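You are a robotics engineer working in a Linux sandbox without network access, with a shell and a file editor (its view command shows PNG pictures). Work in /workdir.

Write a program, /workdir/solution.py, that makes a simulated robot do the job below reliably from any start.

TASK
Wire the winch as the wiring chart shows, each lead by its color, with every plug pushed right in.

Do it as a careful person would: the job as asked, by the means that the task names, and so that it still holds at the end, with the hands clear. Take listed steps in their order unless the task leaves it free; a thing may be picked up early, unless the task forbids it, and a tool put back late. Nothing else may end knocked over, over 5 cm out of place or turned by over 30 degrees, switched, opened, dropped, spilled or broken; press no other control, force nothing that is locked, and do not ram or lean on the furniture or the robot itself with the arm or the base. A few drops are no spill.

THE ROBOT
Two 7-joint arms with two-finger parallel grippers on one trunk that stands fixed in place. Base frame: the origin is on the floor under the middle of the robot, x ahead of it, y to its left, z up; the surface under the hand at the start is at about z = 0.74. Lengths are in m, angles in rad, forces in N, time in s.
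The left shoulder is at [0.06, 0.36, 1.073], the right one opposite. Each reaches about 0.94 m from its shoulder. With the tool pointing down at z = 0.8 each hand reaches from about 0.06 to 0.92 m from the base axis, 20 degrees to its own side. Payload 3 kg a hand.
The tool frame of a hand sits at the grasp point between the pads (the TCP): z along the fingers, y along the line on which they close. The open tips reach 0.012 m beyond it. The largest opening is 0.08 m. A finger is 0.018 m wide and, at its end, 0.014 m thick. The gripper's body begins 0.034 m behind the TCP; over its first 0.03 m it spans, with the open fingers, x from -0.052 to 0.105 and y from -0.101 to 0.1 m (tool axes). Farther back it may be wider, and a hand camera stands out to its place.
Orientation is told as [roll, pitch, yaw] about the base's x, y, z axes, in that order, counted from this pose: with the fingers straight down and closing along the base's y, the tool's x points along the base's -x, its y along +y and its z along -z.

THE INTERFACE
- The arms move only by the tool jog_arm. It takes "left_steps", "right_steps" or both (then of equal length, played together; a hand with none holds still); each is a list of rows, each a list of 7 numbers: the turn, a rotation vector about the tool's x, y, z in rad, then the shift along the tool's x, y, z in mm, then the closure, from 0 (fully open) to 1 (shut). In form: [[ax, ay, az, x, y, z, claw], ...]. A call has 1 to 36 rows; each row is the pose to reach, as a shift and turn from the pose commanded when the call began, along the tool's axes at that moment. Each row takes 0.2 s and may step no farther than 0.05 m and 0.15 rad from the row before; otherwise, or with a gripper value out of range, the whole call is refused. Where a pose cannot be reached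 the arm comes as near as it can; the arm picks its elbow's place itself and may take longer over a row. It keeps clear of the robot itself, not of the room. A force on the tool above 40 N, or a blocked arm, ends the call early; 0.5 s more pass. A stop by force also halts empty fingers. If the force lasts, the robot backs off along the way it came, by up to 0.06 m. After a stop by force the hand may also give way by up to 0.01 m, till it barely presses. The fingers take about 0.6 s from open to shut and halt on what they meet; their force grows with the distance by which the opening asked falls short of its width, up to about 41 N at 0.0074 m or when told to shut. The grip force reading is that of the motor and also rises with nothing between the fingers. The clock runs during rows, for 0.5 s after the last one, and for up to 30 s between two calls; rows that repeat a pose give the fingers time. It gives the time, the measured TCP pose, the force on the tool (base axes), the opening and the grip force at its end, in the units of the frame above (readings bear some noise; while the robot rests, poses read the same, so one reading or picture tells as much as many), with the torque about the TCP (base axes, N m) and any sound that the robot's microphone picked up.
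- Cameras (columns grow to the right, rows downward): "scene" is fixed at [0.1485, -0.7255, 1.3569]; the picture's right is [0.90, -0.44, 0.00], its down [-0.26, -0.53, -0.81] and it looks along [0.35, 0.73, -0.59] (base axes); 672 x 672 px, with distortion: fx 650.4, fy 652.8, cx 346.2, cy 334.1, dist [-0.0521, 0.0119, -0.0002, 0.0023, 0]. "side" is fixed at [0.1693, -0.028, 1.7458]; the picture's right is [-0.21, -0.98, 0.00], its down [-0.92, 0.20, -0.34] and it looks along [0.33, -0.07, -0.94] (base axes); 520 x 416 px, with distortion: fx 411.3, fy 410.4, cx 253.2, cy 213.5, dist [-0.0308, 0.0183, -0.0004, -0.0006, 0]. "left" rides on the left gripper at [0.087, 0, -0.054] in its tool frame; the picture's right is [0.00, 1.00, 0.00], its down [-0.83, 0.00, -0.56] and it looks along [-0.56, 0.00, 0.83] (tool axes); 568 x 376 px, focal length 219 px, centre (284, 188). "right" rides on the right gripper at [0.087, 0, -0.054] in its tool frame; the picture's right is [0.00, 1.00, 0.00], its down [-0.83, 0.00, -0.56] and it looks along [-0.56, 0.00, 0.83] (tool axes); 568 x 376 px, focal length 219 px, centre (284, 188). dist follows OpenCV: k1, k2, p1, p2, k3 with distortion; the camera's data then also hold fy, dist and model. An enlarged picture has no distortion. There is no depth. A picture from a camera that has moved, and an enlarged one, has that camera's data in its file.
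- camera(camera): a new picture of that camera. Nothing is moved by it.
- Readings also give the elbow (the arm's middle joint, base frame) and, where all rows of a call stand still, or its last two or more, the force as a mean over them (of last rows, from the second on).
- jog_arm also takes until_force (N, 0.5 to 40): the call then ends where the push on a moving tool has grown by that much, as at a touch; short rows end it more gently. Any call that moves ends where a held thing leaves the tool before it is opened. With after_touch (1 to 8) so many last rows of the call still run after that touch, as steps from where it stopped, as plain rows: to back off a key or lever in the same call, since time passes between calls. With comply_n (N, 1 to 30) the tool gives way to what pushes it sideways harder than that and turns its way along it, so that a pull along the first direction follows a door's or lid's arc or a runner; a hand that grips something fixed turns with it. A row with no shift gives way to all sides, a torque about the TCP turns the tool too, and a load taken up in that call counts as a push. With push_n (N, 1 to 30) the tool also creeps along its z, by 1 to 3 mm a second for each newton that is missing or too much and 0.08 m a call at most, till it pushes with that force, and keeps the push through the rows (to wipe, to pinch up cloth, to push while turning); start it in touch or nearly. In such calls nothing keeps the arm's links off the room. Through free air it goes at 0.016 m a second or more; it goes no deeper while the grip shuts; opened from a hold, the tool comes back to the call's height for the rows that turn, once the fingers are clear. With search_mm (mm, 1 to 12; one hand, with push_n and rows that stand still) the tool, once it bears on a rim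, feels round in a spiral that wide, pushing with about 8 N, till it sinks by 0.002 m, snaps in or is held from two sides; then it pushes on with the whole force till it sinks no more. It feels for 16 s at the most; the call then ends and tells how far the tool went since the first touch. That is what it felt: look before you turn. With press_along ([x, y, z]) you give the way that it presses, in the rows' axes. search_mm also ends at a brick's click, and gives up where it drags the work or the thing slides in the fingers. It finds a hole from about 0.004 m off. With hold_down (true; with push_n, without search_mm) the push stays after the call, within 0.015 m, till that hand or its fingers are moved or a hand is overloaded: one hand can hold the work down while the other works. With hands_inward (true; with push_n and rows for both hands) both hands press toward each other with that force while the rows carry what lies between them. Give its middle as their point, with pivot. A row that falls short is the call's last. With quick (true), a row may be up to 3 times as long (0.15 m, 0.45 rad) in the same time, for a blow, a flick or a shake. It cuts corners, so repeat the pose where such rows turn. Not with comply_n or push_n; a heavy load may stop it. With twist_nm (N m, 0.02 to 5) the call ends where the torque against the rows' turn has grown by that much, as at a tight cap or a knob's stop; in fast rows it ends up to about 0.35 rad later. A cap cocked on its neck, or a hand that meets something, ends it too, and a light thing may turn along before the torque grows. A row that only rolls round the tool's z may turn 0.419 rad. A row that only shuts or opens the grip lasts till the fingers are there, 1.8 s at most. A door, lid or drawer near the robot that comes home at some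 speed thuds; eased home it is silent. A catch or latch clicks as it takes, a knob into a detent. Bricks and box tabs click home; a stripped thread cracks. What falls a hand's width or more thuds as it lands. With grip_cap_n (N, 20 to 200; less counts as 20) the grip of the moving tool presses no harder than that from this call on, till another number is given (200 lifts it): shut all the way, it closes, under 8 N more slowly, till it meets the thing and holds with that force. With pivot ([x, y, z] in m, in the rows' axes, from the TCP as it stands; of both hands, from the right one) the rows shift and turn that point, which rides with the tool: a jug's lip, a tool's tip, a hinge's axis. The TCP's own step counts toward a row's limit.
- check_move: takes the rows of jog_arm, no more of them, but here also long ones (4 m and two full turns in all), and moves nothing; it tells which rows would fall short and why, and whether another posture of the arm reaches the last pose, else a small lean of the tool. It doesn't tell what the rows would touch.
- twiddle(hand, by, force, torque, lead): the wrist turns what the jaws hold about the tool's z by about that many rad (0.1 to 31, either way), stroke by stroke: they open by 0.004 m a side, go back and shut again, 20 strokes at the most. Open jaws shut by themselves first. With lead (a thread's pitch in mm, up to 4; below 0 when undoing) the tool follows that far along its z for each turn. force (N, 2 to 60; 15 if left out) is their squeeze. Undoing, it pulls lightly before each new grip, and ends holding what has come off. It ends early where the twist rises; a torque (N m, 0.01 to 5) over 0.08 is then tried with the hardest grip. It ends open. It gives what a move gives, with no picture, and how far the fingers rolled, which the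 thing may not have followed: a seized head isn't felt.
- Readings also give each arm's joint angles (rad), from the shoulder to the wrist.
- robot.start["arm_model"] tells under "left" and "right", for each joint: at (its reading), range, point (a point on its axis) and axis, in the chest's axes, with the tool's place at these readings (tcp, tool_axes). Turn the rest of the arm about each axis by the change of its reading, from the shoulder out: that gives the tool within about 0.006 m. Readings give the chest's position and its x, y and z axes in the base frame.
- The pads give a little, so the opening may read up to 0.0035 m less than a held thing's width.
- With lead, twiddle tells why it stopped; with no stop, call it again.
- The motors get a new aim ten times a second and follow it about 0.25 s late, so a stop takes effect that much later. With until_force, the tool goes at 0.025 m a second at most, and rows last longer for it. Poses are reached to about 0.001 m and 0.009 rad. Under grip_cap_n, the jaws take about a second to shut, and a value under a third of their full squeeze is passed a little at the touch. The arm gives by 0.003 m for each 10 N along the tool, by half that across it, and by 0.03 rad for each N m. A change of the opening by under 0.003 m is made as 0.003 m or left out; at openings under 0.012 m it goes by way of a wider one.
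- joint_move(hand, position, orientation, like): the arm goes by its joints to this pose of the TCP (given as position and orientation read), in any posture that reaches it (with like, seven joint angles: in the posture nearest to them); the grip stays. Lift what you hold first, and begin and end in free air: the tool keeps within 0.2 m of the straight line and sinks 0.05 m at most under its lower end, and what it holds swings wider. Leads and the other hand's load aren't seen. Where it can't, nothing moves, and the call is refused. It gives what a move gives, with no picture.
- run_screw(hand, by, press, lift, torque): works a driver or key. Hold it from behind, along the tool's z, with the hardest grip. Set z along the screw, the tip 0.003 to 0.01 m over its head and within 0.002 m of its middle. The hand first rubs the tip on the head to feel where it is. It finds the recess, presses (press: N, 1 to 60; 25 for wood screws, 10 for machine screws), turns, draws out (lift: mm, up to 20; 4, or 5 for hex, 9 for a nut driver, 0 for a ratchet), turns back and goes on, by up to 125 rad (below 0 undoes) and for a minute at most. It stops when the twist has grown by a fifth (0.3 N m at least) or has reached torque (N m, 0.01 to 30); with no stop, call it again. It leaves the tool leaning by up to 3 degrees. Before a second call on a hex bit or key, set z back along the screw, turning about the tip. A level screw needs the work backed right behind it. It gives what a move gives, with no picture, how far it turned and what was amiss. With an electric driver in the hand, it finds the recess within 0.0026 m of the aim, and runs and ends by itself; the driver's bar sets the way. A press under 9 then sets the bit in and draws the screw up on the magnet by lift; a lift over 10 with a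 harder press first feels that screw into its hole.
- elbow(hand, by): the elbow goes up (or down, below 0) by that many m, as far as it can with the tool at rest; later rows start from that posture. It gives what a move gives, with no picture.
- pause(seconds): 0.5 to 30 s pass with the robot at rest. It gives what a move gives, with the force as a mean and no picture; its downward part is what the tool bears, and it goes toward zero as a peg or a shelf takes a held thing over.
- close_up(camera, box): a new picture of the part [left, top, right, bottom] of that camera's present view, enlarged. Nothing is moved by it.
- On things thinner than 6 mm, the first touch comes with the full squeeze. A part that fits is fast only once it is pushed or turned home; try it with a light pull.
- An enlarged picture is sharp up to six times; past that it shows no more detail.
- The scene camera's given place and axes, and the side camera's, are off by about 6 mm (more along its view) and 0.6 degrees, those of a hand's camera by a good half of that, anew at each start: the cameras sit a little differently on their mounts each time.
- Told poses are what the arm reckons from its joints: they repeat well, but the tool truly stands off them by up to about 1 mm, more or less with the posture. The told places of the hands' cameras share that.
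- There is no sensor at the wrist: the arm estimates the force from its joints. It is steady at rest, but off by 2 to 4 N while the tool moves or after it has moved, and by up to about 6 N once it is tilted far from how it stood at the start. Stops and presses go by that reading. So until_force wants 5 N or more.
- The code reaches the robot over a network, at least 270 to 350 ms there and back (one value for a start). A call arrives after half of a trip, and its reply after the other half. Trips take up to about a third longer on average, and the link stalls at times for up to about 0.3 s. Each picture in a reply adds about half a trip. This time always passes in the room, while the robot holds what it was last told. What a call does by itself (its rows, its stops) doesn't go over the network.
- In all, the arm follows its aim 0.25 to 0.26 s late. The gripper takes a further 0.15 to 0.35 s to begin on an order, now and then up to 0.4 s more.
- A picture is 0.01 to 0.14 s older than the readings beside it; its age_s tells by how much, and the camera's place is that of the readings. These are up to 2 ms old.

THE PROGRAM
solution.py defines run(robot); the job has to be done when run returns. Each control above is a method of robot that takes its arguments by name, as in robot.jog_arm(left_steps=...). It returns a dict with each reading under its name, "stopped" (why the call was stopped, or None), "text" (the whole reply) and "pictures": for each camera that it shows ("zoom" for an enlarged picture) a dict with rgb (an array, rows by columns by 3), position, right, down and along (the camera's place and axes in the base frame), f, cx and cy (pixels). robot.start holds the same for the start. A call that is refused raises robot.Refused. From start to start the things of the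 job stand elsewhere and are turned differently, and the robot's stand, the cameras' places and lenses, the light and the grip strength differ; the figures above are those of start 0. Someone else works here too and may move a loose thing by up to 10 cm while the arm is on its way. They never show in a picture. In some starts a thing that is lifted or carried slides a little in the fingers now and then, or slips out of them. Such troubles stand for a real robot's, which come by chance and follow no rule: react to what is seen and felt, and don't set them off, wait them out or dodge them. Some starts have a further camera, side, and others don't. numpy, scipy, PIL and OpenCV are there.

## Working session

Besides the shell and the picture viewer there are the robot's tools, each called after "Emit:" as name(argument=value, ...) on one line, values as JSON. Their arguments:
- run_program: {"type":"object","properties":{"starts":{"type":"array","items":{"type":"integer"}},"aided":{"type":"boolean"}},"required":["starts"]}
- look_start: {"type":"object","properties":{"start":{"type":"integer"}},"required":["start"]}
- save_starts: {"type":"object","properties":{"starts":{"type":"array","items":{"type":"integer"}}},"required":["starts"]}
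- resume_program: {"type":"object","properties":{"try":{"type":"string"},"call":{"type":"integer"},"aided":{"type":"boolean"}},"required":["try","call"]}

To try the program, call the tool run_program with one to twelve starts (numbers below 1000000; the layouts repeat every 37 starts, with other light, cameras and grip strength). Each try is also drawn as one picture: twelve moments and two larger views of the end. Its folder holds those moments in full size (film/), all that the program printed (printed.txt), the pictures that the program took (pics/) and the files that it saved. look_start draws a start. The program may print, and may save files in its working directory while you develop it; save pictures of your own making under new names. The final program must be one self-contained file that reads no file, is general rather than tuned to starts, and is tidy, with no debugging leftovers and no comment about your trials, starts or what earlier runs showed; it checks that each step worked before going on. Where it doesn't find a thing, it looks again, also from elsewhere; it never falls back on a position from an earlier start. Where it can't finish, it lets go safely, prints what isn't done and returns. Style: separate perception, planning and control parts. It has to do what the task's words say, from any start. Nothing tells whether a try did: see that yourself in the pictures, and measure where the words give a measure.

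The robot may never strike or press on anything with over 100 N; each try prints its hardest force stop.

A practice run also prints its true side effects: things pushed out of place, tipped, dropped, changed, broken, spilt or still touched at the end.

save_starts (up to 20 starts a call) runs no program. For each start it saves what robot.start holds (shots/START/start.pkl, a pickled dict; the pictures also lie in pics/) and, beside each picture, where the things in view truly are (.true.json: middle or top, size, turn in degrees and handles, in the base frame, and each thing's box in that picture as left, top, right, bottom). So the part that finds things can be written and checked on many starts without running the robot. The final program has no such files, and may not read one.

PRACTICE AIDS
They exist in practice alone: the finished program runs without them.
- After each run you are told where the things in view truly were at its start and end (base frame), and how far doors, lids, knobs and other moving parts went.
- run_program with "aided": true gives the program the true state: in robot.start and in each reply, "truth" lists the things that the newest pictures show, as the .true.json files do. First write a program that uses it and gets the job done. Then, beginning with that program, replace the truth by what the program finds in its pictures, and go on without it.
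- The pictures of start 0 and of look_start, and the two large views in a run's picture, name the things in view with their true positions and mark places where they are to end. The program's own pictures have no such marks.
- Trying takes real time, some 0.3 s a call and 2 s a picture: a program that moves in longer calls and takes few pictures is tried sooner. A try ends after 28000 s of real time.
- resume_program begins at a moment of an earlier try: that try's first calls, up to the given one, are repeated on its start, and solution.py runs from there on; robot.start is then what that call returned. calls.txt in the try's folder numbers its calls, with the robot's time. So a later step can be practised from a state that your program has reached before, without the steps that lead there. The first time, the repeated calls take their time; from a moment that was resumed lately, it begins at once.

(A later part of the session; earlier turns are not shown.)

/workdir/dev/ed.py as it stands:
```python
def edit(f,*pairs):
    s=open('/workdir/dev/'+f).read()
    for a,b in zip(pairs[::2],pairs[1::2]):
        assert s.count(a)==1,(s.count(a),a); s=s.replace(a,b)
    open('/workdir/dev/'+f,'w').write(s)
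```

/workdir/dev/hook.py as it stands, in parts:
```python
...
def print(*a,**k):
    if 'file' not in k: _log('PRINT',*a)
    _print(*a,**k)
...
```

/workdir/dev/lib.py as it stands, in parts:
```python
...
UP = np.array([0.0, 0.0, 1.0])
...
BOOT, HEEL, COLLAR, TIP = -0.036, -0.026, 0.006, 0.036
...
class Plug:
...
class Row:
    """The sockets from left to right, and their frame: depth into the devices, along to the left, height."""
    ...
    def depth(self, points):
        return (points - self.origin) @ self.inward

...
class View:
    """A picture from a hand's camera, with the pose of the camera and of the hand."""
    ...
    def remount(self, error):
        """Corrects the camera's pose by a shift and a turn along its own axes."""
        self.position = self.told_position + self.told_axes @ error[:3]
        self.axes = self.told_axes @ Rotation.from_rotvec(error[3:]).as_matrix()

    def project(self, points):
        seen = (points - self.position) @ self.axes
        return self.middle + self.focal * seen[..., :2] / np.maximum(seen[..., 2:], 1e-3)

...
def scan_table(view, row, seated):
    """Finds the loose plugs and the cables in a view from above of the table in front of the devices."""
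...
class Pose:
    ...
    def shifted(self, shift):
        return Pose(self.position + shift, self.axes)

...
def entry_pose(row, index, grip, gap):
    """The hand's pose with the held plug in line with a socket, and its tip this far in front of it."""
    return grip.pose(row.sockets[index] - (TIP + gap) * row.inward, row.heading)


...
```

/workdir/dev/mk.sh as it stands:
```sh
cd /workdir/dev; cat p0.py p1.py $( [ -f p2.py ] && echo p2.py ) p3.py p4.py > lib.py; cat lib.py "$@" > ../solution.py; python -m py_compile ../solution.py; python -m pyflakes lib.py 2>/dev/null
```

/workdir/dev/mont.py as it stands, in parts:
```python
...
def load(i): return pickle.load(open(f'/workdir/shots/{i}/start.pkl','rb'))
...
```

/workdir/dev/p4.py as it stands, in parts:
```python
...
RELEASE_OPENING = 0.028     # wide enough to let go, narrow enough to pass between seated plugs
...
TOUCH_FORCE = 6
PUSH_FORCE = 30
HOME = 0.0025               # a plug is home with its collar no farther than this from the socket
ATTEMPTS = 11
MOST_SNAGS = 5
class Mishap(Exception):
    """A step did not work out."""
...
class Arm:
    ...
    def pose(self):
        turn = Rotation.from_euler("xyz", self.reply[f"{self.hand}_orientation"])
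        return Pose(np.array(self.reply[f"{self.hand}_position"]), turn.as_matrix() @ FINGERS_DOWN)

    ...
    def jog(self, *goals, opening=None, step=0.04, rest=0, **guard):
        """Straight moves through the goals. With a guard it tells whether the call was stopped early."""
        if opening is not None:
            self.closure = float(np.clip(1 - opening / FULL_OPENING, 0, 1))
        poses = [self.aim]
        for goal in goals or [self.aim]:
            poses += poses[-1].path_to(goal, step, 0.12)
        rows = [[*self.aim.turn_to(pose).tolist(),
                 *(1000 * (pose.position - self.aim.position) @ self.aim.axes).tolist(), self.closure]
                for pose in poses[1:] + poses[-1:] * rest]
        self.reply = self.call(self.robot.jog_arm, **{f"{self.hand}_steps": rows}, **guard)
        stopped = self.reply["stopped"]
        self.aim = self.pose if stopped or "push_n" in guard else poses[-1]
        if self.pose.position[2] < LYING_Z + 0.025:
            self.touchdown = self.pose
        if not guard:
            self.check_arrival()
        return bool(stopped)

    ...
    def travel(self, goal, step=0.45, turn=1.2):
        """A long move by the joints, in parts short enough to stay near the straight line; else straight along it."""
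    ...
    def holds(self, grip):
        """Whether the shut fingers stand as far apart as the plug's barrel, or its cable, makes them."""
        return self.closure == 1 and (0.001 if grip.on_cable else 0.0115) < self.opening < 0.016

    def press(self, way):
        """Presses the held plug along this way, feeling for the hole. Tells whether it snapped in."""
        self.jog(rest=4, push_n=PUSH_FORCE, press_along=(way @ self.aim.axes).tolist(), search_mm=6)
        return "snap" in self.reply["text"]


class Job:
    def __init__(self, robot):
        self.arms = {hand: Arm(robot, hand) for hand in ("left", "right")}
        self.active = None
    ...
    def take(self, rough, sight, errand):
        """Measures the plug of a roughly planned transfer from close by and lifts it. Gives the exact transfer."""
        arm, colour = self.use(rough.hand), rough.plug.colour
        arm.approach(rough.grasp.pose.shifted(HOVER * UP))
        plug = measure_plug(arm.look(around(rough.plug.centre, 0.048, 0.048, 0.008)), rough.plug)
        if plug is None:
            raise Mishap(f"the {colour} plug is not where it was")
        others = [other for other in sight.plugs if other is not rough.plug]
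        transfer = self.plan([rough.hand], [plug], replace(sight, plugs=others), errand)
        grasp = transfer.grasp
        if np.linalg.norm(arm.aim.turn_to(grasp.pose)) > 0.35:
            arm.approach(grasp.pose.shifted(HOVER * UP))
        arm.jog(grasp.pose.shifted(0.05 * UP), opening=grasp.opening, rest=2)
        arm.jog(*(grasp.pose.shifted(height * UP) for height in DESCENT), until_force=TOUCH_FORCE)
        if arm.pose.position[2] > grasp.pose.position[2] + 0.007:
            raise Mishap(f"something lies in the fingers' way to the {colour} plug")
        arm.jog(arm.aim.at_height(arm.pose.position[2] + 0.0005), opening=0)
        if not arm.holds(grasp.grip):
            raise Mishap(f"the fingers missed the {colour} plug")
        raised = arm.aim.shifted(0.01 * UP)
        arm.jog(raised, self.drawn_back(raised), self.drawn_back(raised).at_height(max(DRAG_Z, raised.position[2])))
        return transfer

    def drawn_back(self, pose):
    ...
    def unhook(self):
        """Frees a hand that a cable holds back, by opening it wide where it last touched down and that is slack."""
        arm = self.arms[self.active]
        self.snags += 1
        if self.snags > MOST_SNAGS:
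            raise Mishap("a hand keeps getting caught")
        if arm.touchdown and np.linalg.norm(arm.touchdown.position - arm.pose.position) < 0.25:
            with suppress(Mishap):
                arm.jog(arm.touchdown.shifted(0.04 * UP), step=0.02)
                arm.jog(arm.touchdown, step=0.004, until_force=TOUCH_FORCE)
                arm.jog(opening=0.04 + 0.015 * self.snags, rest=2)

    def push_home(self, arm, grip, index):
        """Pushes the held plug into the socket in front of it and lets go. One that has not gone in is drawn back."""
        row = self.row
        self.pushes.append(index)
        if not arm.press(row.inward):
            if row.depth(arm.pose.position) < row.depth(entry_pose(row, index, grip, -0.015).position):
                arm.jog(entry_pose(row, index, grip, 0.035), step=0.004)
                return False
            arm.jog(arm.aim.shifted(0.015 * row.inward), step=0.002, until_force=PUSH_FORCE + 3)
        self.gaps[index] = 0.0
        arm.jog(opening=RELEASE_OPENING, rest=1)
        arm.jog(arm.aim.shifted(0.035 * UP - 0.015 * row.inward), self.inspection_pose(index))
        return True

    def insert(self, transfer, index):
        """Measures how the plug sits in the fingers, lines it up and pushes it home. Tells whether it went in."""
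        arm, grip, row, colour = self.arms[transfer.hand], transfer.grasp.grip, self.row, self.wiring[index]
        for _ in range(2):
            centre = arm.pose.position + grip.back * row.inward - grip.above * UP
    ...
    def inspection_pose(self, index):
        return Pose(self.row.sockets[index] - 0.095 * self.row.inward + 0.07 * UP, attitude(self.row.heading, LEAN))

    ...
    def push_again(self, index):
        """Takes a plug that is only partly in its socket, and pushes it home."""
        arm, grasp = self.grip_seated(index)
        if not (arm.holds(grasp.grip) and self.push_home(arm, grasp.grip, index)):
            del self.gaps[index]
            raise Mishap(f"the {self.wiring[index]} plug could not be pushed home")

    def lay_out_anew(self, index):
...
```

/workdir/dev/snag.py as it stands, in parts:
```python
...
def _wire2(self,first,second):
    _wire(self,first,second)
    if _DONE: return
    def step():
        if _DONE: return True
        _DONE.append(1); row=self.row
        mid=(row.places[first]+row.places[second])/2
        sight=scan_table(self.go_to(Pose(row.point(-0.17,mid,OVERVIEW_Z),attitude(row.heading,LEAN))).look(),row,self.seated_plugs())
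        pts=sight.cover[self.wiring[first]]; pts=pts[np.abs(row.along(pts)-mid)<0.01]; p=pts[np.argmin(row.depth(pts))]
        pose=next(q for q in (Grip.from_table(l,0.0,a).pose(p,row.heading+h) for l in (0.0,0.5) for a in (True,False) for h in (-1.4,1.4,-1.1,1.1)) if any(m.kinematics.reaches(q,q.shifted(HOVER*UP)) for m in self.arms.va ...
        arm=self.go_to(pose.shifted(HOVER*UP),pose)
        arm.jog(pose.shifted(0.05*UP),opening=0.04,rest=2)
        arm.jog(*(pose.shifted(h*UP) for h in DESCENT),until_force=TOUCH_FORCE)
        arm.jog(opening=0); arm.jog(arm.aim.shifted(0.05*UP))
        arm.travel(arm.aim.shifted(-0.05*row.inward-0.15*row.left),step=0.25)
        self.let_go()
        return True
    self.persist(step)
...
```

```bash
cd /workdir/dev && cat s1.py | head -40; cat > t9.py <<'E'
import pickle,sys,numpy as np,cv2
from lib import *
d=pickle.load(open(sys.argv[1],'rb'))
v=View(d,d['hand'],Pose(*d['tool']),d['opening']); v.remount(d['mount'])
row=Row(*d['row']); W=['green','red','black','green','black','red','blue','yellow','yellow','blue']
seated=[Plug(W[i],row.sockets[i]-COLLAR*row.inward,row.heading) for i in d['home']]
s=scan_table(v,row,seated)
im=cv2.resize(np.uint8(v.rgb),None,fx=2,fy=2)
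for c,p in s.cover.items():
    print(c,len(p))
    for q in v.project(p): cv2.circle(im,tuple(np.int32(2*q)),1,(255,0,255),-1)
cv2.imwrite('/workdir/v/s.png',im[...,::-1])
E
python t9.py ../runs/024_start115/v095_step.pkl
```

```text
from dv import *
import sys
def sheet(vs,path,w,h,cols):
    ims=[]
    for v in vs:
        im=img(v); s=min(w/im.shape[1],h/im.shape[0]); im=cv2.resize(im,None,fx=s,fy=s,interpolation=cv2.INTER_AREA)
        c=np.zeros((h,w,3),np.uint8); c[:im.shape[0],:im.shape[1]]=im[:h,:w]; ims.append(label(c,v.name[-22:]))
    while len(ims)%cols: ims.append(np.zeros((h,w,3),np.uint8))
    cv2.imwrite(path,np.vstack([np.hstack(ims[i:i+cols]) for i in range(0,len(ims),cols)])[...,::-1])
if __name__=='__main__':
    vs=views(sys.argv[1]); a=[int(x) for x in sys.argv[2:]]
    if len(a)>3: vs=vs[a[3]:a[4]:(a[5] if len(a)>5 else 1)]
    print(len(vs),[(v.rgb.shape[:2],round(v.focal)) for v in vs[:4]])
    sheet(vs,'/workdir/v/s.png',*a[:3])
red 0
yellow 231
green 95
blue 352
black 699
```

View /workdir/v/s.png

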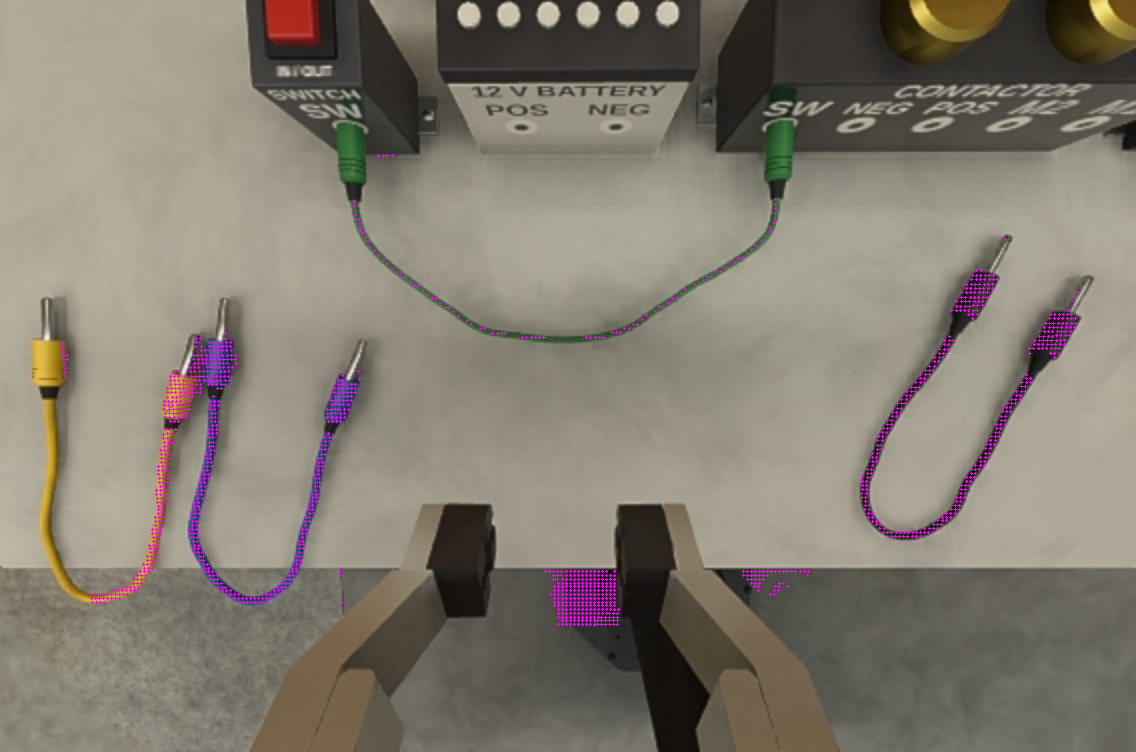

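```bash
cd /workdir/dev && sed -i 's/-mid)<0.01\]/-mid)<0.03]/' snag.py && sh mk.sh hook.py snag.py
```

```text
(no output)
```

Emit:
run_program(starts=[115])

```text
start 115: the program ran to its end; ended at 694 s after 319 calls; force stops 2, the hardest at 45 N; side effects: none; picture: runs/025_start115/film.png
truly, at the start (base frame, m): green winch lead middle [0.534, 0.037, 0.743]; green bullet plug middle [0.654, 0.053, 0.747], turned -95.0 degrees; green bullet plug middle [0.644, -0.01, 0.747], turned -99.0 degrees; red winch lead middle [0.594, -0.334, 0.744]; red bullet plug middle [0.712, -0.313, 0.747], turned -96.0 degrees; red bullet plug middle [0.706, -0.377, 0.747], turned -96.0 degrees; black winch lead middle [0.533, -0.05, 0.744]; black bullet plug middle [0.651, -0.069, 0.747], turned -115.0 degrees; black bullet plug middle [0.624, -0.127, 0.747], turned -115.0 degrees; yellow winch lead middle [0.512, 0.318, 0.744]; yellow bullet plug middle [0.624, 0.359, 0.747], turned -86.0 degrees; yellow bullet plug middle [0.629, 0.295, 0.747], turned -86.0 degrees; blue winch lead middle [0.538, 0.122, 0.745]; blue bullet plug middle [0.628, 0.199, 0.747], turned -65.0 degrees; blue bullet plug middle [0.655, 0.147, 0.747], turned -64.0 degrees
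truly, at the end (base frame, m): green winch lead middle [0.643, 0.217, 0.766]; green bullet plug middle [0.733, 0.345, 0.782], turned -89.0 degrees; green bullet plug middle [0.734, 0.09, 0.782], turned -90.0 degrees; red winch lead middle [0.644, 0.127, 0.764]; red bullet plug middle [0.734, 0.0, 0.782], turned -91.0 degrees; red bullet plug middle [0.734, 0.243, 0.782], turned -89.0 degrees; black winch lead middle [0.655, 0.137, 0.77]; black bullet plug middle [0.734, 0.045, 0.782], turned -91.0 degrees; black bullet plug middle [0.734, 0.187, 0.782], turned -90.0 degrees; yellow winch lead middle [0.622, -0.137, 0.763]; yellow bullet plug middle [0.734, -0.09, 0.782], turned -90.0 degrees; yellow bullet plug middle [0.734, -0.189, 0.782], turned -90.0 degrees; blue winch lead middle [0.638, -0.135, 0.772]; blue bullet plug middle [0.734, -0.241, 0.782], turned -90.0 degrees; blue bullet plug middle [0.734, -0.045, 0.782], turned -90.0 degrees
Trying again: stopped (left hand): the force on the tool passed its limit at 45 N (the readings are from after the stop).
All plugs are home.
```

```bash
cd /workdir/dev && grep -n "" ../runs/025_start115/log.txt | grep -A22 -B8 "PRINT Trying" | cut -c1-300; grep "seating_gap" ../runs/025_start115/log.txt | cut -c1-60 | tr '\n' ';'
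```

```text
124:    scan_table 1.5s [<yellow [0.5866, 0.4957, 0.7475] h=-18.6 p=0.0 s=1.00>, <blue [0.5835, 0.3744, 0.7475] h=-22.3 p=0.0 s=1.00>, <blue [0.6099, 0.4626, 0.7475] h=-10.5 p=0.0 s=1.00>, <black [0.6523, -0.0707, 0.7475] h=-25.8 p=0.0 s=1.00>, <black [0.625, -0.1286, 0.7475] h=-25.1 p=0.0 s=0.59>] 
125:96 jm l t 201.9 [0.5922, 0.2177, 0.906] [-0.098, 0.251, 2.414] w 0.0281 F [-1.4, -0.4, 1.3] q [-1.14, 0.99, 1.42, 2.28, -1.39, 0.89, -2.74] real 9 
126:97 jm l t 203.9 [0.6137, 0.2178, 0.8419] [0.0, 0.0, 1.735] w 0.0281 F [-1.2, 0.9, 0.5] q [-0.96, 1.28, 1.37, 2.03, -1.39, 1.27, -3.53] real 6 
127:98 jog3 l t 205.3 [0.6136, 0.2179, 0.8022] [-0.001, 0.002, 1.737] w 0.04 F [-1.9, -0.4, -0.3] q [-0.93, 1.32, 1.3, 2.02, -1.45, 1.22, -3.52] real 5 
128:99 jog16 l t 209.6 [0.6136, 0.2176, 0.7521] [-0.001, 0.0, 1.737] w 0.0402 F [-0.4, 0.4, 1.3] q [-0.9, 1.38, 1.22, 1.98, -1.53, 1.17, -3.51] real 16 ['stopped in row 16 (left hand): the force on the tool changed by as much as was asked; the ']
129:100 jog1 l t 211.2 [0.6136, 0.2177, 0.7522] [-0.001, 0.0, 1.737] w 0.0035 F [-0.2, 0.8, 1.0] q [-0.9, 1.38, 1.22, 1.98, -1.53, 1.17, -3.51] real 7 
130:101 jog2 l t 212.4 [0.6135, 0.2177, 0.8023] [-0.001, 0.002, 1.737] w 0.0035 F [-1.6, -0.4, -1.5] q [-0.93, 1.32, 1.3, 2.02, -1.45, 1.22, -3.52] real 8 
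131:102 jm l t 213.8 [0.6127, 0.1883, 0.7965] [-0.014, -0.04, 1.737] w 0.0035 F [8.7, 20.1, -2.3] q [-0.81, 1.22, 1.23, 1.98, -1.4, 1.17, -3.46] real 8 ['stops so far: 1, the hardest at 45 N', 'stopped (left hand): the force on the tool passed its limit at 45 N (the readings are from']
132:PRINT Trying again: stopped (left hand): the force on the tool passed its limit at 45 N (the readings are from after the stop).
133:103 jog2 l t 215.0 [0.6079, 0.2076, 0.7931] [0.002, 0.011, 1.736] w 0.0035 F [-0.3, -1.1, 0.0] q [-0.88, 1.23, 1.23, 2.02, -1.39, 1.12, -3.51] real 6 ['stops so far: 1, the hardest at 45 N']
134:104 jog8 l t 216.7 [0.6059, 0.2036, 0.7838] [0.007, 0.014, 1.735] w 0.0035 F [-0.1, 3.8, -0.7] q [-0.88, 1.26, 1.22, 2.02, -1.41, 1.12, -3.5] real 11 ['stops so far: 1, the hardest at 45 N', 'stopped in row 4 (left hand): the force on the tool changed by as much as was asked; the c']
135:105 jog2 l t 218.3 [0.6047, 0.202, 0.7847] [0.007, 0.014, 1.735] w 0.0284 F [-1.4, 1.7, -0.4] q [-0.87, 1.25, 1.22, 2.02, -1.41, 1.12, -3.5] real 9 ['stops so far: 1, the hardest at 45 N']
136:106 jog2 l t 219.6 [0.6044, 0.202, 0.8488] [0.005, 0.014, 1.735] w 0.0284 F [-1.1, 0.2, -1.0] q [-0.93, 1.18, 1.34, 2.06, -1.31, 1.19, -3.52] real 3 ['stops so far: 1, the hardest at 45 N']
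137:107 jm l t 221.9 [0.5871, 0.051, 0.9095] [-0.091, 0.257, 2.415] w 0.0284 F [-1.4, -1.0, -0.8] q [-0.69, 1.02, 1.35, 2.08, -1.4, 0.98, -2.5] real 6 ['stops so far: 1, the hardest at 45 N']
138:108 jm l t 224.3 [0.5699, -0.1007, 0.9703] [0.002, 0.499, 3.14] w 0.0284 F [-4.1, -1.5, -0.9] q [-0.24, 0.95, 1.32, 1.82, -1.52, 1.18, -1.55] real 5 ['stops so far: 1, the hardest at 45 N']
139:109 look v109_find f=219
140:    scan_table 1.4s [<black [0.6247, -0.1274, 0.7475] h=-25.4 p=0.0 s=1.00>, <black [0.6521, -0.0695, 0.7475] h=-25.0 p=0.0 s=0.63>, <red [0.7135, -0.3141, 0.7475] h=-5.7 p=0.0 s=0.54>, <red [0.7076, -0.3781, 0.7475] h=-5.8 p=0.0 s=0.52>] 
141:    plan_transfer 0.1s <T right sock=True open=0.031 lean=0.5 back=0.016 ahead=True black h=-25 skew=0 way=[[0.59, 0.05, 0.82], [0.65, 0.05, 0.79]]> 
142:110 jm l t 229.4 [0.5101, 0.2491, 1.0104] [0.002, 0.499, -2.993] w 0.0284 F [-2.4, -3.2, -0.9] q [-1.58, 1.0, 1.92, 2.62, -1.51, 1.09, -1.74] real 5 ['stops so far: 1, the hardest at 45 N']
143:111 jm l t 232.0 [0.4496, 0.6002, 1.0498] [0.004, 0.499, -2.845] w 0.0284 F [-2.0, -3.2, -1.4] q [-2.54, 1.04, 1.96, 2.63, -1.24, 0.84, -2.61] real 4 ['stops so far: 1, the hardest at 45 N']
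144:112 jm r t 234.5 [0.5438, -0.3318, 0.9474] [0.004, 0.497, 2.771] w 0.0799 F [0.4, -0.3, 0.0] q [-1.6, 0.95, 1.68, 2.57, -1.68, 1.03, -1.6] real 3 ['stops so far: 1, the hardest at 45 N']
145:113 jm r t 237.5 [0.6371, -0.0625, 0.8449] [0.002, 0.499, 2.705] w 0.0799 F [0.5, -0.2, -0.3] q [-0.44, 1.05, 1.16, 1.91, -1.69, 1.18, -1.21] real 3 ['stops so far: 1, the hardest at 45 N']
146:114 look v114_take f=515
147:    measure_plug 2.3s <black [0.6512, -0.0694, 0.7475] h=-24.8 p=0.0 s=0.68> 
148:    plan_transfer 0.0s <T right sock=True open=0.031 lean=0.5 back=0.016 ahead=True black h=-25 skew=0 way=[[0.59, 0.05, 0.82], [0.65, 0.05, 0.79]]> 
149:115 jog4 r t 241.9 [0.6366, -0.0633, 0.8047] [0.001, 0.499, 2.712] w 0.0311 F [-0.7, -1.9, 0.1] q [-0.4, 1.09, 1.08, 1.89, -1.75, 1.13, -1.18] real 5 ['stops so far: 1, the hardest at 45 N']
150:116 jog16 r t 246.2 [0.6367, -0.0627, 0.7552] [0.001, 0.499, 2.711] w 0.0311 F [-0.6, -1.2, 2.1] q [-0.35, 1.18, 1.02, 1.84, -1.83, 1.11, -1.14] real 5 ['stops so far: 1, the hardest at 45 N', 'stopped in row 16 (right hand): the force on the tool changed by as much as was asked; the']
151:117 jog1 r t 247.7 [0.6367, -0.0626, 0.7552] [0.001, 0.499, 2.712] w 0.0138 F [-0.7, -1.8, 2.0] q [-0.35, 1.18, 1.02, 1.84, -1.83, 1.11, -1.14] real 2 ['stops so far: 1, the hardest at 45 N']
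152:118 jog4 r t 249.3 [0.6296, -0.0633, 0.815] [0.001, 0.499, 2.712] w 0.0138 F [0.5, -1.2, -0.9] q [-0.41, 1.06, 1.09, 1.92, -1.73, 1.13, -1.17] real 4 ['stops so far: 1, the hardest at 45 N']
153:119 jm r t 250.7 [0.5937, 0.0453, 0.8225] [0.002, 0.499, 3.14] w 0.0138 F [0.4, -0.7, 0.4] q [-0.25, 1.09, 1.09, 1.87, -1.77, 1.0, -1.44] real 4 ['stops so far: 1, the hardest at 45 N']
154:120 jm r t 252.3 [0.6526, 0.0447, 0.7907] [0.002, 0.499, 3.138] w 0.0138 F [0.6, -0.4, -0.6] q [-0.18, 1.19, 1.01, 1.66, -1.78, 0.95, -1.54] real 4 ['stops so far: 1, the hardest at 45 N']
    seating_gap 0.2s -0.0006806368715480963 ;    seating_gap 0.2s -0.0008996194971595292 ;    seating_gap 0.2s 2.5914716503420464e-05 ;    seating_gap 0.2s -0.0006701134676234534 ;    seating_gap 0.2s -0.00035257103252974976 ;    seating_gap 0.2s -0.001130721221792791 ;    seating_gap 0.2s -0.00039423103016109773 ;    seating_gap 0.2s -0.0005440829234703348 ;    seating_gap 0.2s -0.00023812426959680193 ;    seating_gap 0.2s -0.0003929777075775647 ;    seating_gap 0.2s -0.00036880374756578625 ;    seating_gap 0.2s -0.0003848005265001151 ;    seating_gap 0.2s -6.266368500485861e-05 ;    seating_gap 0.2s -0.0006593788656417755 ;    seating_gap 0.2s -0.000372663295111667 ;    seating_gap 0.2s -0.00020669325423982354 ;    seating_gap 0.2s -0.00029833445705120605 ;    seating_gap 0.2s -0.00023912284768783242 ;    seating_gap 0.2s -0.0002634668525798385 ;    seating_gap 0.2s -0.0011960013829838691 ;
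```

```bash
cd /workdir/dev && python - <<'E'
from ed import edit
edit('p4.py','''            raise Mishap("a hand keeps getting caught")
        if arm.touchdown and np.linalg.norm(arm.touchdown.position - arm.pose.position) < 0.25:
            with suppress(Mishap):
                arm.jog(arm.touchdown.shifted(0.04 * UP), step=0.02)
''','''            raise Mishap("a hand keeps getting caught")
        self.gaps = dict.fromkeys(self.gaps, 1.5 * HOME)    # the tug may have loosened any plug
        if arm.touchdown and np.linalg.norm(arm.touchdown.position - arm.pose.position) < 0.25:
            with suppress(Mishap):
                arm.travel(arm.touchdown.shifted(0.04 * UP))
''')
E
sed -i 's/    if _DONE: return$/    if _DONE or len(self.gaps)<6: return/' snag.py; grep -n "_DONE" snag.py; sh mk.sh hook.py snag.py
```

```text
4:_wire=Job.wire; _DONE=[]
7:    if _DONE or len(self.gaps)<6: return
9:        if _DONE: return True
10:        _DONE.append(1); row=self.row
```

Emit:
run_program(starts=[116,117])

```text
start 116: the program ran to its end; ended at 914 s after 400 calls; force stops 3, the hardest at 40 N; side effects: none; picture: runs/026_start116/film.png
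truly, at the start (base frame, m): green winch lead middle [0.574, 0.101, 0.743]; green bullet plug middle [0.682, 0.152, 0.747], turned -80.0 degrees; green bullet plug middle [0.693, 0.089, 0.747], turned -81.0 degrees; red winch lead middle [0.544, -0.201, 0.744]; red bullet plug middle [0.645, -0.136, 0.747], turned -73.0 degrees; red bullet plug middle [0.664, -0.198, 0.747], turned -73.0 degrees; black winch lead middle [0.562, 0.04, 0.746]; black bullet plug middle [0.666, -0.014, 0.747], turned -131.0 degrees; black bullet plug middle [0.639, -0.048, 0.747], turned -125.0 degrees; yellow winch lead middle [0.52, 0.418, 0.744]; yellow bullet plug middle [0.638, 0.437, 0.747], turned -97.0 degrees; yellow bullet plug middle [0.63, 0.373, 0.747], turned -97.0 degrees; blue winch lead middle [0.597, 0.283, 0.744]; blue bullet plug middle [0.716, 0.278, 0.747], turned -108.0 degrees; blue bullet plug middle [0.696, 0.217, 0.747], turned -108.0 degrees
truly, at the end (base frame, m): green winch lead middle [0.695, 0.319, 0.765]; green bullet plug middle [0.784, 0.445, 0.782], turned -90.0 degrees; green bullet plug middle [0.784, 0.19, 0.782], turned -90.0 degrees; red winch lead middle [0.696, 0.225, 0.767]; red bullet plug middle [0.784, 0.1, 0.782], turned -91.0 degrees; red bullet plug middle [0.784, 0.343, 0.782], turned -89.0 degrees; black winch lead middle [0.704, 0.24, 0.767]; black bullet plug middle [0.784, 0.145, 0.782], turned -91.0 degrees; black bullet plug middle [0.784, 0.287, 0.782], turned -89.0 degrees; yellow winch lead middle [0.672, -0.038, 0.763]; yellow bullet plug middle [0.784, 0.01, 0.782], turned -90.0 degrees; yellow bullet plug middle [0.784, -0.089, 0.782], turned -90.0 degrees; blue winch lead middle [0.689, -0.035, 0.772]; blue bullet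 plug middle [0.784, -0.141, 0.782], turned -90.0 degrees; blue bullet plug middle [0.784, 0.055, 0.782], turned -90.0 degrees
Trying again: stopped in row 1 (left hand): the force on the tool passed its limit at 40 N (the readings are from after the stop).
Trying again: stopped in row 4 (right hand): the held thing left the tool.
Trying again: the right hand fell short.
Trying again: the left hand fell short.
All plugs are home.

start 117: the program ran to its end; ended at 709 s after 319 calls; force stops 0; side effects: none; picture: runs/026_start117/film.png
truly, at the start (base frame, m): green winch lead middle [0.59, 0.0, 0.743]; green bullet plug middle [0.711, 0.021, 0.747], turned -95.0 degrees; green bullet plug middle [0.7, -0.041, 0.747], turned -95.0 degrees; red winch lead middle [0.631, -0.327, 0.744]; red bullet plug middle [0.75, -0.308, 0.747], turned -97.0 degrees; red bullet plug middle [0.742, -0.372, 0.747], turned -97.0 degrees; black winch lead middle [0.594, -0.122, 0.744]; black bullet plug middle [0.709, -0.148, 0.747], turned -117.0 degrees; black bullet plug middle [0.689, -0.193, 0.747], turned -113.0 degrees; yellow winch lead middle [0.6, 0.345, 0.744]; yellow bullet plug middle [0.716, 0.316, 0.747], turned -120.0 degrees; yellow bullet plug middle [0.685, 0.26, 0.747], turned -120.0 degrees; blue winch lead middle [0.571, 0.128, 0.744]; blue bullet plug middle [0.684, 0.168, 0.747], turned -86.0 degrees; blue bullet plug middle [0.688, 0.104, 0.747], turned -86.0 degrees
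truly, at the end (base frame, m): green winch lead middle [0.694, 0.222, 0.766]; green bullet plug middle [0.784, 0.345, 0.782], turned -90.0 degrees; green bullet plug middle [0.784, 0.09, 0.782], turned -91.0 degrees; red winch lead middle [0.695, 0.128, 0.764]; red bullet plug middle [0.784, 0.0, 0.782], turned -91.0 degrees; red bullet plug middle [0.784, 0.243, 0.782], turned -89.0 degrees; black winch lead middle [0.705, 0.137, 0.769]; black bullet plug middle [0.784, 0.045, 0.782], turned -91.0 degrees; black bullet plug middle [0.784, 0.187, 0.782], turned -89.0 degrees; yellow winch lead middle [0.672, -0.138, 0.763]; yellow bullet plug middle [0.784, -0.09, 0.782], turned -90.0 degrees; yellow bullet plug middle [0.784, -0.189, 0.782], turned -90.0 degrees; blue winch lead middle [0.689, -0.135, 0.772]; blue bullet plug middle [0.784, -0.241, 0.782], turned -90.0 degrees; blue bullet plug middle [0.784, -0.045, 0.782], turned -90.0 degrees
All plugs are home.
```

```bash
cd /workdir/dev && grep -v "look\|scan_table\|plan_transfer" ../runs/026_start116/log.txt | grep -A9 -B7 "PRINT Trying" | sed -e 's/ q \[[^]]*\]//' -e 's/real [0-9]*//' -e "s/'stops so far: \([0-9]*\), the hardest at \([0-9]*\) N'/S\1/" | cut -c1-230
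```

```text
    seating_gap 0.2s -0.0014898256164632565 
166 jm l t 357.5 [0.6211, 0.2235, 0.9698] [-0.002, 0.504, -3.133] w 0.0281 F [-0.4, 2.0, 1.1]  
168 jm l t 362.1 [0.6381, 0.2338, 0.9056] [0.09, 0.25, -2.412] w 0.0281 F [1.1, 2.9, 2.1]  
169 jm l t 363.8 [0.655, 0.2434, 0.8417] [-0.002, 0.002, -1.738] w 0.0281 F [-2.1, 2.4, 1.1]  
170 jog3 l t 365.3 [0.6548, 0.2431, 0.8023] [-0.002, 0.002, -1.737] w 0.04 F [0.0, 1.8, 1.2]  
171 jog16 l t 369.3 [0.6551, 0.2436, 0.7511] [-0.003, 0.002, -1.737] w 0.04 F [-0.6, 4.4, 3.4]  
172 jog1 l t 370.8 [0.6551, 0.2433, 0.7511] [-0.007, 0.0, -1.737] w 0.0048 F [0.1, 2.3, 1.9]  [S1, 'stopped in row 1 (left hand): the force on the tool passed its limit at 40 N (the readings']
PRINT Trying again: stopped in row 1 (left hand): the force on the tool passed its limit at 40 N (the readings are from after the stop).
173 jm l t 371.9 [0.6549, 0.2439, 0.7911] [-0.007, 0.0, -1.737] w 0.0214 F [-0.3, 2.6, -0.7]  [S1]
174 jog11 l t 375.1 [0.6547, 0.2437, 0.7574] [-0.007, 0.002, -1.737] w 0.0 F [-0.1, 3.3, 4.4]  [S1, 'stopped in row 11 (left hand): the force on the tool changed by as much as was asked; the ']
175 jog3 l t 377.1 [0.6549, 0.2433, 0.7571] [-0.007, 0.004, -1.737] w 0.0552 F [-0.9, 2.3, 2.0]  [S1]
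176 jog2 l t 378.3 [0.6549, 0.2433, 0.7571] [-0.007, 0.004, -1.737] w 0.0552 F [-0.9, 2.4, 2.0]  [S1]
177 jog3 l t 379.7 [0.6547, 0.2437, 0.8471] [-0.005, 0.003, -1.737] w 0.0552 F [1.6, 2.4, 0.7]  [S1]
178 jm l t 381.9 [0.6366, 0.3872, 0.9088] [0.094, 0.248, -2.416] w 0.0552 F [-0.1, 2.9, 2.5]  [S1]
179 jm l t 384.2 [0.6185, 0.5304, 0.9698] [-0.003, 0.501, -3.14] w 0.0552 F [0.2, 1.7, 1.9]  [S1]
181 jm l t 398.8 [0.6232, 0.4671, 0.8445] [0.0, 0.499, 2.704] w 0.0552 F [-0.7, 1.7, 2.8]  [S1]
    measure_plug 2.2s <blue [0.6371, 0.461, 0.7475] h=-24.6 p=0.0 s=0.70> 
--
257 jm r t 568.1 [0.6236, -0.3043, 0.9702] [-0.002, 0.503, -3.14] w 0.0281 F [-0.3, 1.0, -2.0]  [S1]
259 jm r t 572.2 [0.5971, -0.2839, 0.8445] [0.0, 0.503, -2.473] w 0.0281 F [-0.1, 0.3, -1.0]  [S1]
    measure_plug 2.1s <blue [0.6089, -0.2746, 0.7475] h=38.7 p=0.0 s=0.69> 
261 jog4 r t 576.5 [0.5966, -0.284, 0.8046] [-0.002, 0.503, -2.468] w 0.0311 F [0.2, 0.3, -0.3]  [S1]
262 jog16 r t 580.5 [0.5964, -0.2843, 0.7552] [0.0, 0.503, -2.468] w 0.0311 F [0.2, -1.0, 4.5]  [S1]
263 jog1 r t 582.0 [0.5964, -0.2844, 0.7552] [0.0, 0.503, -2.468] w 0.0138 F [0.2, -0.6, -0.4]  [S1]
264 jog4 r t 583.8 [0.5959, -0.2837, 0.8157] [0.0, 0.503, -2.468] w 0.0 F [0.3, -0.2, -1.5]  [S1, 'stopped in row 4 (right hand): the held thing left the tool; the commanded pose is now the']
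PRINT Trying again: stopped in row 4 (right hand): the held thing left the tool.
265 jog2 r t 585.4 [0.596, -0.284, 0.8154] [0.0, 0.503, -2.468] w 0.0281 F [0.7, -0.4, -1.6]  [S1]
266 jog1 r t 586.4 [0.5957, -0.2838, 0.8473] [0.0, 0.503, -2.468] w 0.0281 F [0.9, 1.1, -0.9]  [S1]
267 jm r t 588.7 [0.6229, -0.184, 0.9706] [0.004, 0.502, -3.138] w 0.0281 F [-0.1, 0.4, -1.3]  [S1]
269 jm r t 592.7 [0.6152, -0.3066, 0.8447] [0.0, 0.499, -2.749] w 0.0281 F [-1.1, 0.8, -1.0]  [S1]
    measure_plug 2.2s <blue [0.6294, -0.3003, 0.7475] h=22.4 p=0.0 s=0.70> 
271 jog4 r t 597.0 [0.6148, -0.3057, 0.8046] [0.0, 0.497, -2.751] w 0.0311 F [-0.1, -0.2, -1.0]  [S1]
272 jog16 r t 601.1 [0.6146, -0.3063, 0.7552] [0.0, 0.497, -2.751] w 0.0308 F [0.1, 0.1, 3.6]  [S1]
273 jog1 r t 602.6 [0.6146, -0.3063, 0.7552] [0.0, 0.497, -2.751] w 0.0138 F [0.3, 0.4, -0.9]  [S1]
274 jog4 r t 604.2 [0.6146, -0.3055, 0.8153] [0.0, 0.497, -2.751] w 0.0138 F [0.8, 0.5, -2.8]  [S1]
--
283 jm r t 625.8 [0.6976, -0.14, 0.851] [0.002, 0.498, -3.136] w 0.0278 F [0.6, 0.2, -1.1]  [S1]
284 jog4 r t 628.1 [0.753, -0.1409, 0.8234] [0.002, 0.497, -3.138] w 0.0278 F [-0.6, 0.4, -0.6]  [S1]
285 jog8 r t 630.5 [0.7681, -0.1401, 0.7881] [0.002, 0.497, -3.136] w 0.0278 F [-0.8, 0.7, -0.1]  [S1]
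286 jog1 r t 632.0 [0.7678, -0.1406, 0.7878] [0.002, 0.495, -3.138] w 0.0138 F [-2.0, -1.2, -0.4]  [S1]
287 jog5 r t 640.5 [0.768, -0.1412, 0.7888] [0.003, 0.478, -3.135] w 0.0138 F [-1.0, -0.1, -0.2]  ['the right tool went since the first touch: [0.0003, -0.0004, 0.001]', S1, 'stopped in row 5 (right hand): it sank and bears again,
288 jog8 r t 643.0 [0.7746, -0.1409, 0.7878] [0.007, 0.463, -3.135] w 0.0138 F [-29.3, -7.1, 1.1]  [S1]
289 jog2 r t 645.3 [0.7746, -0.141, 0.7878] [0.007, 0.464, -3.134] w 0.0278 F [0.1, -0.4, -0.6]  [S1]
PRINT Trying again: the right hand fell short.
290 jog2 r t 646.5 [0.7746, -0.141, 0.7878] [0.007, 0.464, -3.134] w 0.0278 F [0.0, -0.5, -0.5]  [S1]
291 jog2 r t 647.8 [0.7765, -0.1398, 0.8056] [0.0, 0.456, -3.142] w 0.0278 F [0.2, -0.3, -0.6]  [S2, 'stopped in row 2 (right hand): the force on the tool passed its limit at 40 N (the reading']
292 jm r t 649.5 [0.6973, -0.1408, 0.8514] [-0.005, 0.501, -3.136] w 0.0278 F [1.1, 0.5, -0.7]  [S2]
    seating_gap 0.2s 0.0022098867795736585 
294 jm r t 653.0 [0.623, -0.3002, 0.9703] [0.0, 0.503, -3.138] w 0.0278 F [0.2, -0.1, -1.1]  [S2]
296 jm r t 657.8 [0.6272, -0.2897, 0.9082] [0.004, 0.501, 2.548] w 0.0278 F [-1.1, 0.6, -0.7]  [S2]
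297 jm r t 659.6 [0.6311, -0.2804, 0.8448] [0.002, 0.501, 1.944] w 0.0278 F [0.1, 0.6, -0.4]  [S2]
    measure_plug 2.1s <blue [0.6368, -0.2953, 0.7475] h=-69.7 p=0.0 s=0.68> 
299 jog4 r t 664.0 [0.6311, -0.2807, 0.8046] [0.002, 0.501, 1.93] w 0.0308 F [0.9, 0.1, -0.1]  [S2]
--
331 jm l t 728.8 [0.6959, 0.3454, 0.85] [0.004, 0.496, -3.133] w 0.0278 F [0.4, 2.8, 1.5]  [S2]
332 jog4 l t 730.5 [0.7491, 0.3452, 0.8222] [-0.002, 0.501, -3.136] w 0.0278 F [0.4, 1.6, 0.1]  [S2]
333 jog8 l t 732.9 [0.7649, 0.346, 0.7871] [-0.004, 0.501, -3.136] w 0.0278 F [-0.6, 2.6, 2.6]  [S2]
334 jog1 l t 734.4 [0.7645, 0.3435, 0.7877] [0.0, 0.501, -3.142] w 0.0131 F [-0.9, -1.4, 2.8]  [S2]
335 jog5 l t 751.8 [0.7656, 0.3431, 0.7888] [0.071, 0.468, -3.084] w 0.0131 F [-5.3, 2.1, -12.6]  ['the left tool went since the first touch: [0.001, -0.0003, 0.0012]', S2]
336 jog8 l t 754.2 [0.7751, 0.3434, 0.7928] [0.07, 0.464, -3.085] w 0.0131 F [-27.1, 6.3, -3.3]  [S2]
337 jog2 l t 756.8 [0.775, 0.3434, 0.7927] [0.07, 0.468, -3.086] w 0.0281 F [-0.6, 2.5, 2.1]  [S2]
PRINT Trying again: the left hand fell short.
338 jog2 l t 758.0 [0.775, 0.3434, 0.7926] [0.07, 0.468, -3.086] w 0.0281 F [-0.5, 2.4, 2.0]  [S2]
339 jog2 l t 759.3 [0.7755, 0.3416, 0.8249] [0.049, 0.449, -3.109] w 0.0281 F [-1.1, 3.1, 1.5]  [S3, 'stopped in row 2 (left hand): the force on the tool passed its limit at 40 N (the readings']
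340 jm l t 761.7 [0.6952, 0.345, 0.8507] [-0.003, 0.499, -3.142] w 0.0281 F [1.9, 0.9, 1.1]  [S3]
    seating_gap 0.2s -0.0014194767097000037 
342 jm l t 764.8 [0.6954, 0.1477, 0.8503] [0.002, 0.495, -3.136] w 0.0281 F [1.8, 2.0, 2.4]  [S3]
343 jog4 l t 766.5 [0.7495, 0.1477, 0.8229] [0.002, 0.495, -3.136] w 0.0281 F [0.9, 2.4, 1.6]  [S3]
344 jog8 l t 768.9 [0.7654, 0.1472, 0.7877] [0.001, 0.497, -3.138] w 0.0281 F [0.4, 2.1, 1.0]  [S3]
345 jog1 l t 770.4 [0.765, 0.1459, 0.788] [0.003, 0.498, -3.142] w 0.0138 F [0.1, -0.4, 1.4]  [S3]
346 jog5 l t 788.0 [0.7658, 0.1453, 0.7889] [0.049, 0.478, -3.101] w 0.0138 F [-10.0, 1.9, 2.5]  ['the left tool went since the first touch: [0.0006, -0.0004, 0.0006]', S3]
```

```bash
cd /workdir/dev && python - <<'E'
from ed import edit
edit('p4.py','''        self.aim = self.pose if stopped or "push_n" in guard else poses[-1]
''','''        held_back = "until_force" in guard and np.linalg.norm(self.pose.position - poses[-1].position) > 0.004
        self.aim = self.pose if stopped or held_back or "push_n" in guard else poses[-1]
''','''        return "snap" in self.reply["text"]
''','''        return "snap" in self.reply["text"]

    def shove(self, shift):
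        """Pushes the held plug straight on, by this much at the most."""
        self.jog(self.aim.shifted(shift), step=0.002, until_force=PUSH_FORCE + 3)
''','''        row = self.row
        self.pushes.append(index)
        if not arm.press(row.inward):
            if row.depth(arm.pose.position) < row.depth(entry_pose(row, index, grip, -0.015).position):
                arm.jog(entry_pose(row, index, grip, 0.035), step=0.004)
                return False
            arm.jog(arm.aim.shifted(0.015 * row.inward), step=0.002, until_force=PUSH_FORCE + 3)
        self.gaps[index] = 0.0
        arm.jog(opening=RELEASE_OPENING, rest=1)
        arm.jog(arm.aim.shifted(0.035 * UP - 0.015 * row.inward), self.inspection_pose(index))
        return True
''','''        row = self.row
        if not arm.press(row.inward):
            if row.depth(arm.pose.position) < row.depth(entry_pose(row, index, grip, -0.015).position):
                arm.jog(entry_pose(row, index, grip, 0.035), step=0.004)
                return False
            arm.shove(OVERTRAVEL * row.inward)
        self.leave_seated(arm, index)
        return True

    def leave_seated(self, arm, index):
        """Lets go of a plug that has been pushed in, and rises to where it can be inspected."""
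        self.gaps[index] = 0.0
        self.pushes.append(index)
        arm.jog(opening=RELEASE_OPENING, rest=1)
        arm.jog(arm.aim.shifted(0.035 * UP - 0.02 * self.row.inward), self.inspection_pose(index))
''','''        if not (arm.holds(grasp.grip) and self.push_home(arm, grasp.grip, index)):
            del self.gaps[index]
            raise Mishap(f"the {self.wiring[index]} plug could not be pushed home")
''','''        if not arm.holds(grasp.grip):
            del self.gaps[index]
            raise Mishap(f"the fingers missed the {self.wiring[index]} plug in its socket")
        arm.shove((self.gaps[index] + OVERTRAVEL) * self.row.inward)
        self.leave_seated(arm, index)
''','''PUSH_FORCE = 30
''','''PUSH_FORCE = 30
OVERTRAVEL = 0.014          # how far a push is commanded beyond home, as the arm gives under it
''')
E
grep -n "pushes" p4.py
sed -i 's/arm.jog(opening=0); arm.jog(arm.aim.shifted(0.05\*UP))/arm.jog(arm.aim.at_height(arm.pose.position[2]+0.001),opening=0); arm.jog(arm.aim.shifted(0.05*UP))/' snag.py;  sh mk.sh hook.py snag.py
```

```text
146:        self.pushes = []      # the socket of every push so far
217:        return self.gaps.get(index, np.inf) <= (HOME if self.pushes.count(index) < 2 else 2 * HOME)
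329:        self.pushes.append(index)
334:        """Measures how the plug sits in the fingers, lines it up and pushes it home. Tells whether it went in."""
400:        """Takes a plug that is only partly in its socket, and pushes it home."""
506:            pushes = len(self.pushes)
509:            if len(self.pushes) == pushes:
```

Emit:
run_program(starts=[116,118])

```text
start 116: the program ran to its end; ended at 813 s after 394 calls; force stops 1, the hardest at 57 N; side effects: none; picture: runs/027_start116/film.png
truly, at the start (base frame, m): green winch lead middle [0.574, 0.101, 0.743]; green bullet plug middle [0.682, 0.152, 0.747], turned -80.0 degrees; green bullet plug middle [0.693, 0.089, 0.747], turned -81.0 degrees; red winch lead middle [0.544, -0.201, 0.744]; red bullet plug middle [0.645, -0.136, 0.747], turned -73.0 degrees; red bullet plug middle [0.664, -0.198, 0.747], turned -73.0 degrees; black winch lead middle [0.562, 0.04, 0.746]; black bullet plug middle [0.666, -0.014, 0.747], turned -131.0 degrees; black bullet plug middle [0.639, -0.048, 0.747], turned -125.0 degrees; yellow winch lead middle [0.52, 0.418, 0.744]; yellow bullet plug middle [0.638, 0.437, 0.747], turned -97.0 degrees; yellow bullet plug middle [0.63, 0.373, 0.747], turned -97.0 degrees; blue winch lead middle [0.597, 0.283, 0.744]; blue bullet plug middle [0.716, 0.278, 0.747], turned -108.0 degrees; blue bullet plug middle [0.696, 0.217, 0.747], turned -108.0 degrees
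truly, at the end (base frame, m): green winch lead middle [0.696, 0.32, 0.762]; green bullet plug middle [0.784, 0.445, 0.782], turned -90.0 degrees; green bullet plug middle [0.784, 0.19, 0.782], turned -90.0 degrees; red winch lead middle [0.696, 0.225, 0.765]; red bullet plug middle [0.783, 0.1, 0.782], turned -91.0 degrees; red bullet plug middle [0.784, 0.343, 0.782], turned -90.0 degrees; black winch lead middle [0.701, 0.242, 0.775]; black bullet plug middle [0.784, 0.145, 0.782], turned -90.0 degrees; black bullet plug middle [0.784, 0.287, 0.782], turned -90.0 degrees; yellow winch lead middle [0.672, -0.038, 0.764]; yellow bullet plug middle [0.784, 0.01, 0.782], turned -90.0 degrees; yellow bullet plug middle [0.784, -0.089, 0.782], turned -90.0 degrees; blue winch lead middle [0.691, -0.035, 0.772]; blue bullet plug middle [0.784, -0.141, 0.782], turned -90.0 degrees; blue bullet plug middle [0.784, 0.055, 0.782], turned -90.0 degrees
Trying again: stopped (left hand): the force on the tool passed its limit at 57 N (the readings are from after the stop).
Trying again: the right hand fell short.
Trying again: the left hand fell short.
Trying again: the left hand fell short.
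Trying again: the left hand fell short.
Trying again: the left hand fell short.
Trying again: the left hand fell short.
All plugs are home.

start 118: the program ran to its end; ended at 678 s after 313 calls; force stops 0; side effects: none; picture: runs/027_start118/film.png
truly, at the start (base frame, m): green winch lead middle [0.484, 0.038, 0.743]; green bullet plug middle [0.603, 0.051, 0.747], turned -100.0 degrees; green bullet plug middle [0.593, -0.013, 0.747], turned -100.0 degrees; red winch lead middle [0.503, -0.211, 0.744]; red bullet plug middle [0.617, -0.247, 0.747], turned -124.0 degrees; red bullet plug middle [0.581, -0.301, 0.747], turned -123.0 degrees; black winch lead middle [0.461, -0.158, 0.746]; black bullet plug middle [0.555, -0.084, 0.747], turned -66.0 degrees; black bullet plug middle [0.574, -0.131, 0.748], turned -62.0 degrees; yellow winch lead middle [0.519, 0.296, 0.744]; yellow bullet plug middle [0.633, 0.329, 0.747], turned -89.0 degrees; yellow bullet plug middle [0.634, 0.265, 0.747], turned -89.0 degrees; blue winch lead middle [0.483, 0.172, 0.744]; blue bullet plug middle [0.6, 0.198, 0.747], turned -93.0 degrees; blue bullet plug middle [0.597, 0.134, 0.747], turned -93.0 degrees
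truly, at the end (base frame, m): green winch lead middle [0.595, 0.223, 0.765]; green bullet plug middle [0.684, 0.345, 0.782], turned -90.0 degrees; green bullet plug middle [0.684, 0.09, 0.782], turned -90.0 degrees; red winch lead middle [0.595, 0.129, 0.764]; red bullet plug middle [0.684, 0.0, 0.782], turned -91.0 degrees; red bullet plug middle [0.684, 0.243, 0.782], turned -89.0 degrees; black winch lead middle [0.603, 0.136, 0.77]; black bullet plug middle [0.684, 0.045, 0.782], turned -91.0 degrees; black bullet plug middle [0.684, 0.187, 0.782], turned -89.0 degrees; yellow winch lead middle [0.572, -0.137, 0.763]; yellow bullet plug middle [0.684, -0.09, 0.782], turned -90.0 degrees; yellow bullet plug middle [0.684, -0.189, 0.782], turned -90.0 degrees; blue winch lead middle [0.588, -0.134, 0.771]; blue bullet plug middle [0.684, -0.241, 0.782], turned -91.0 degrees; blue bullet plug middle [0.684, -0.045, 0.782], turned -90.0 degrees
All plugs are home.
```

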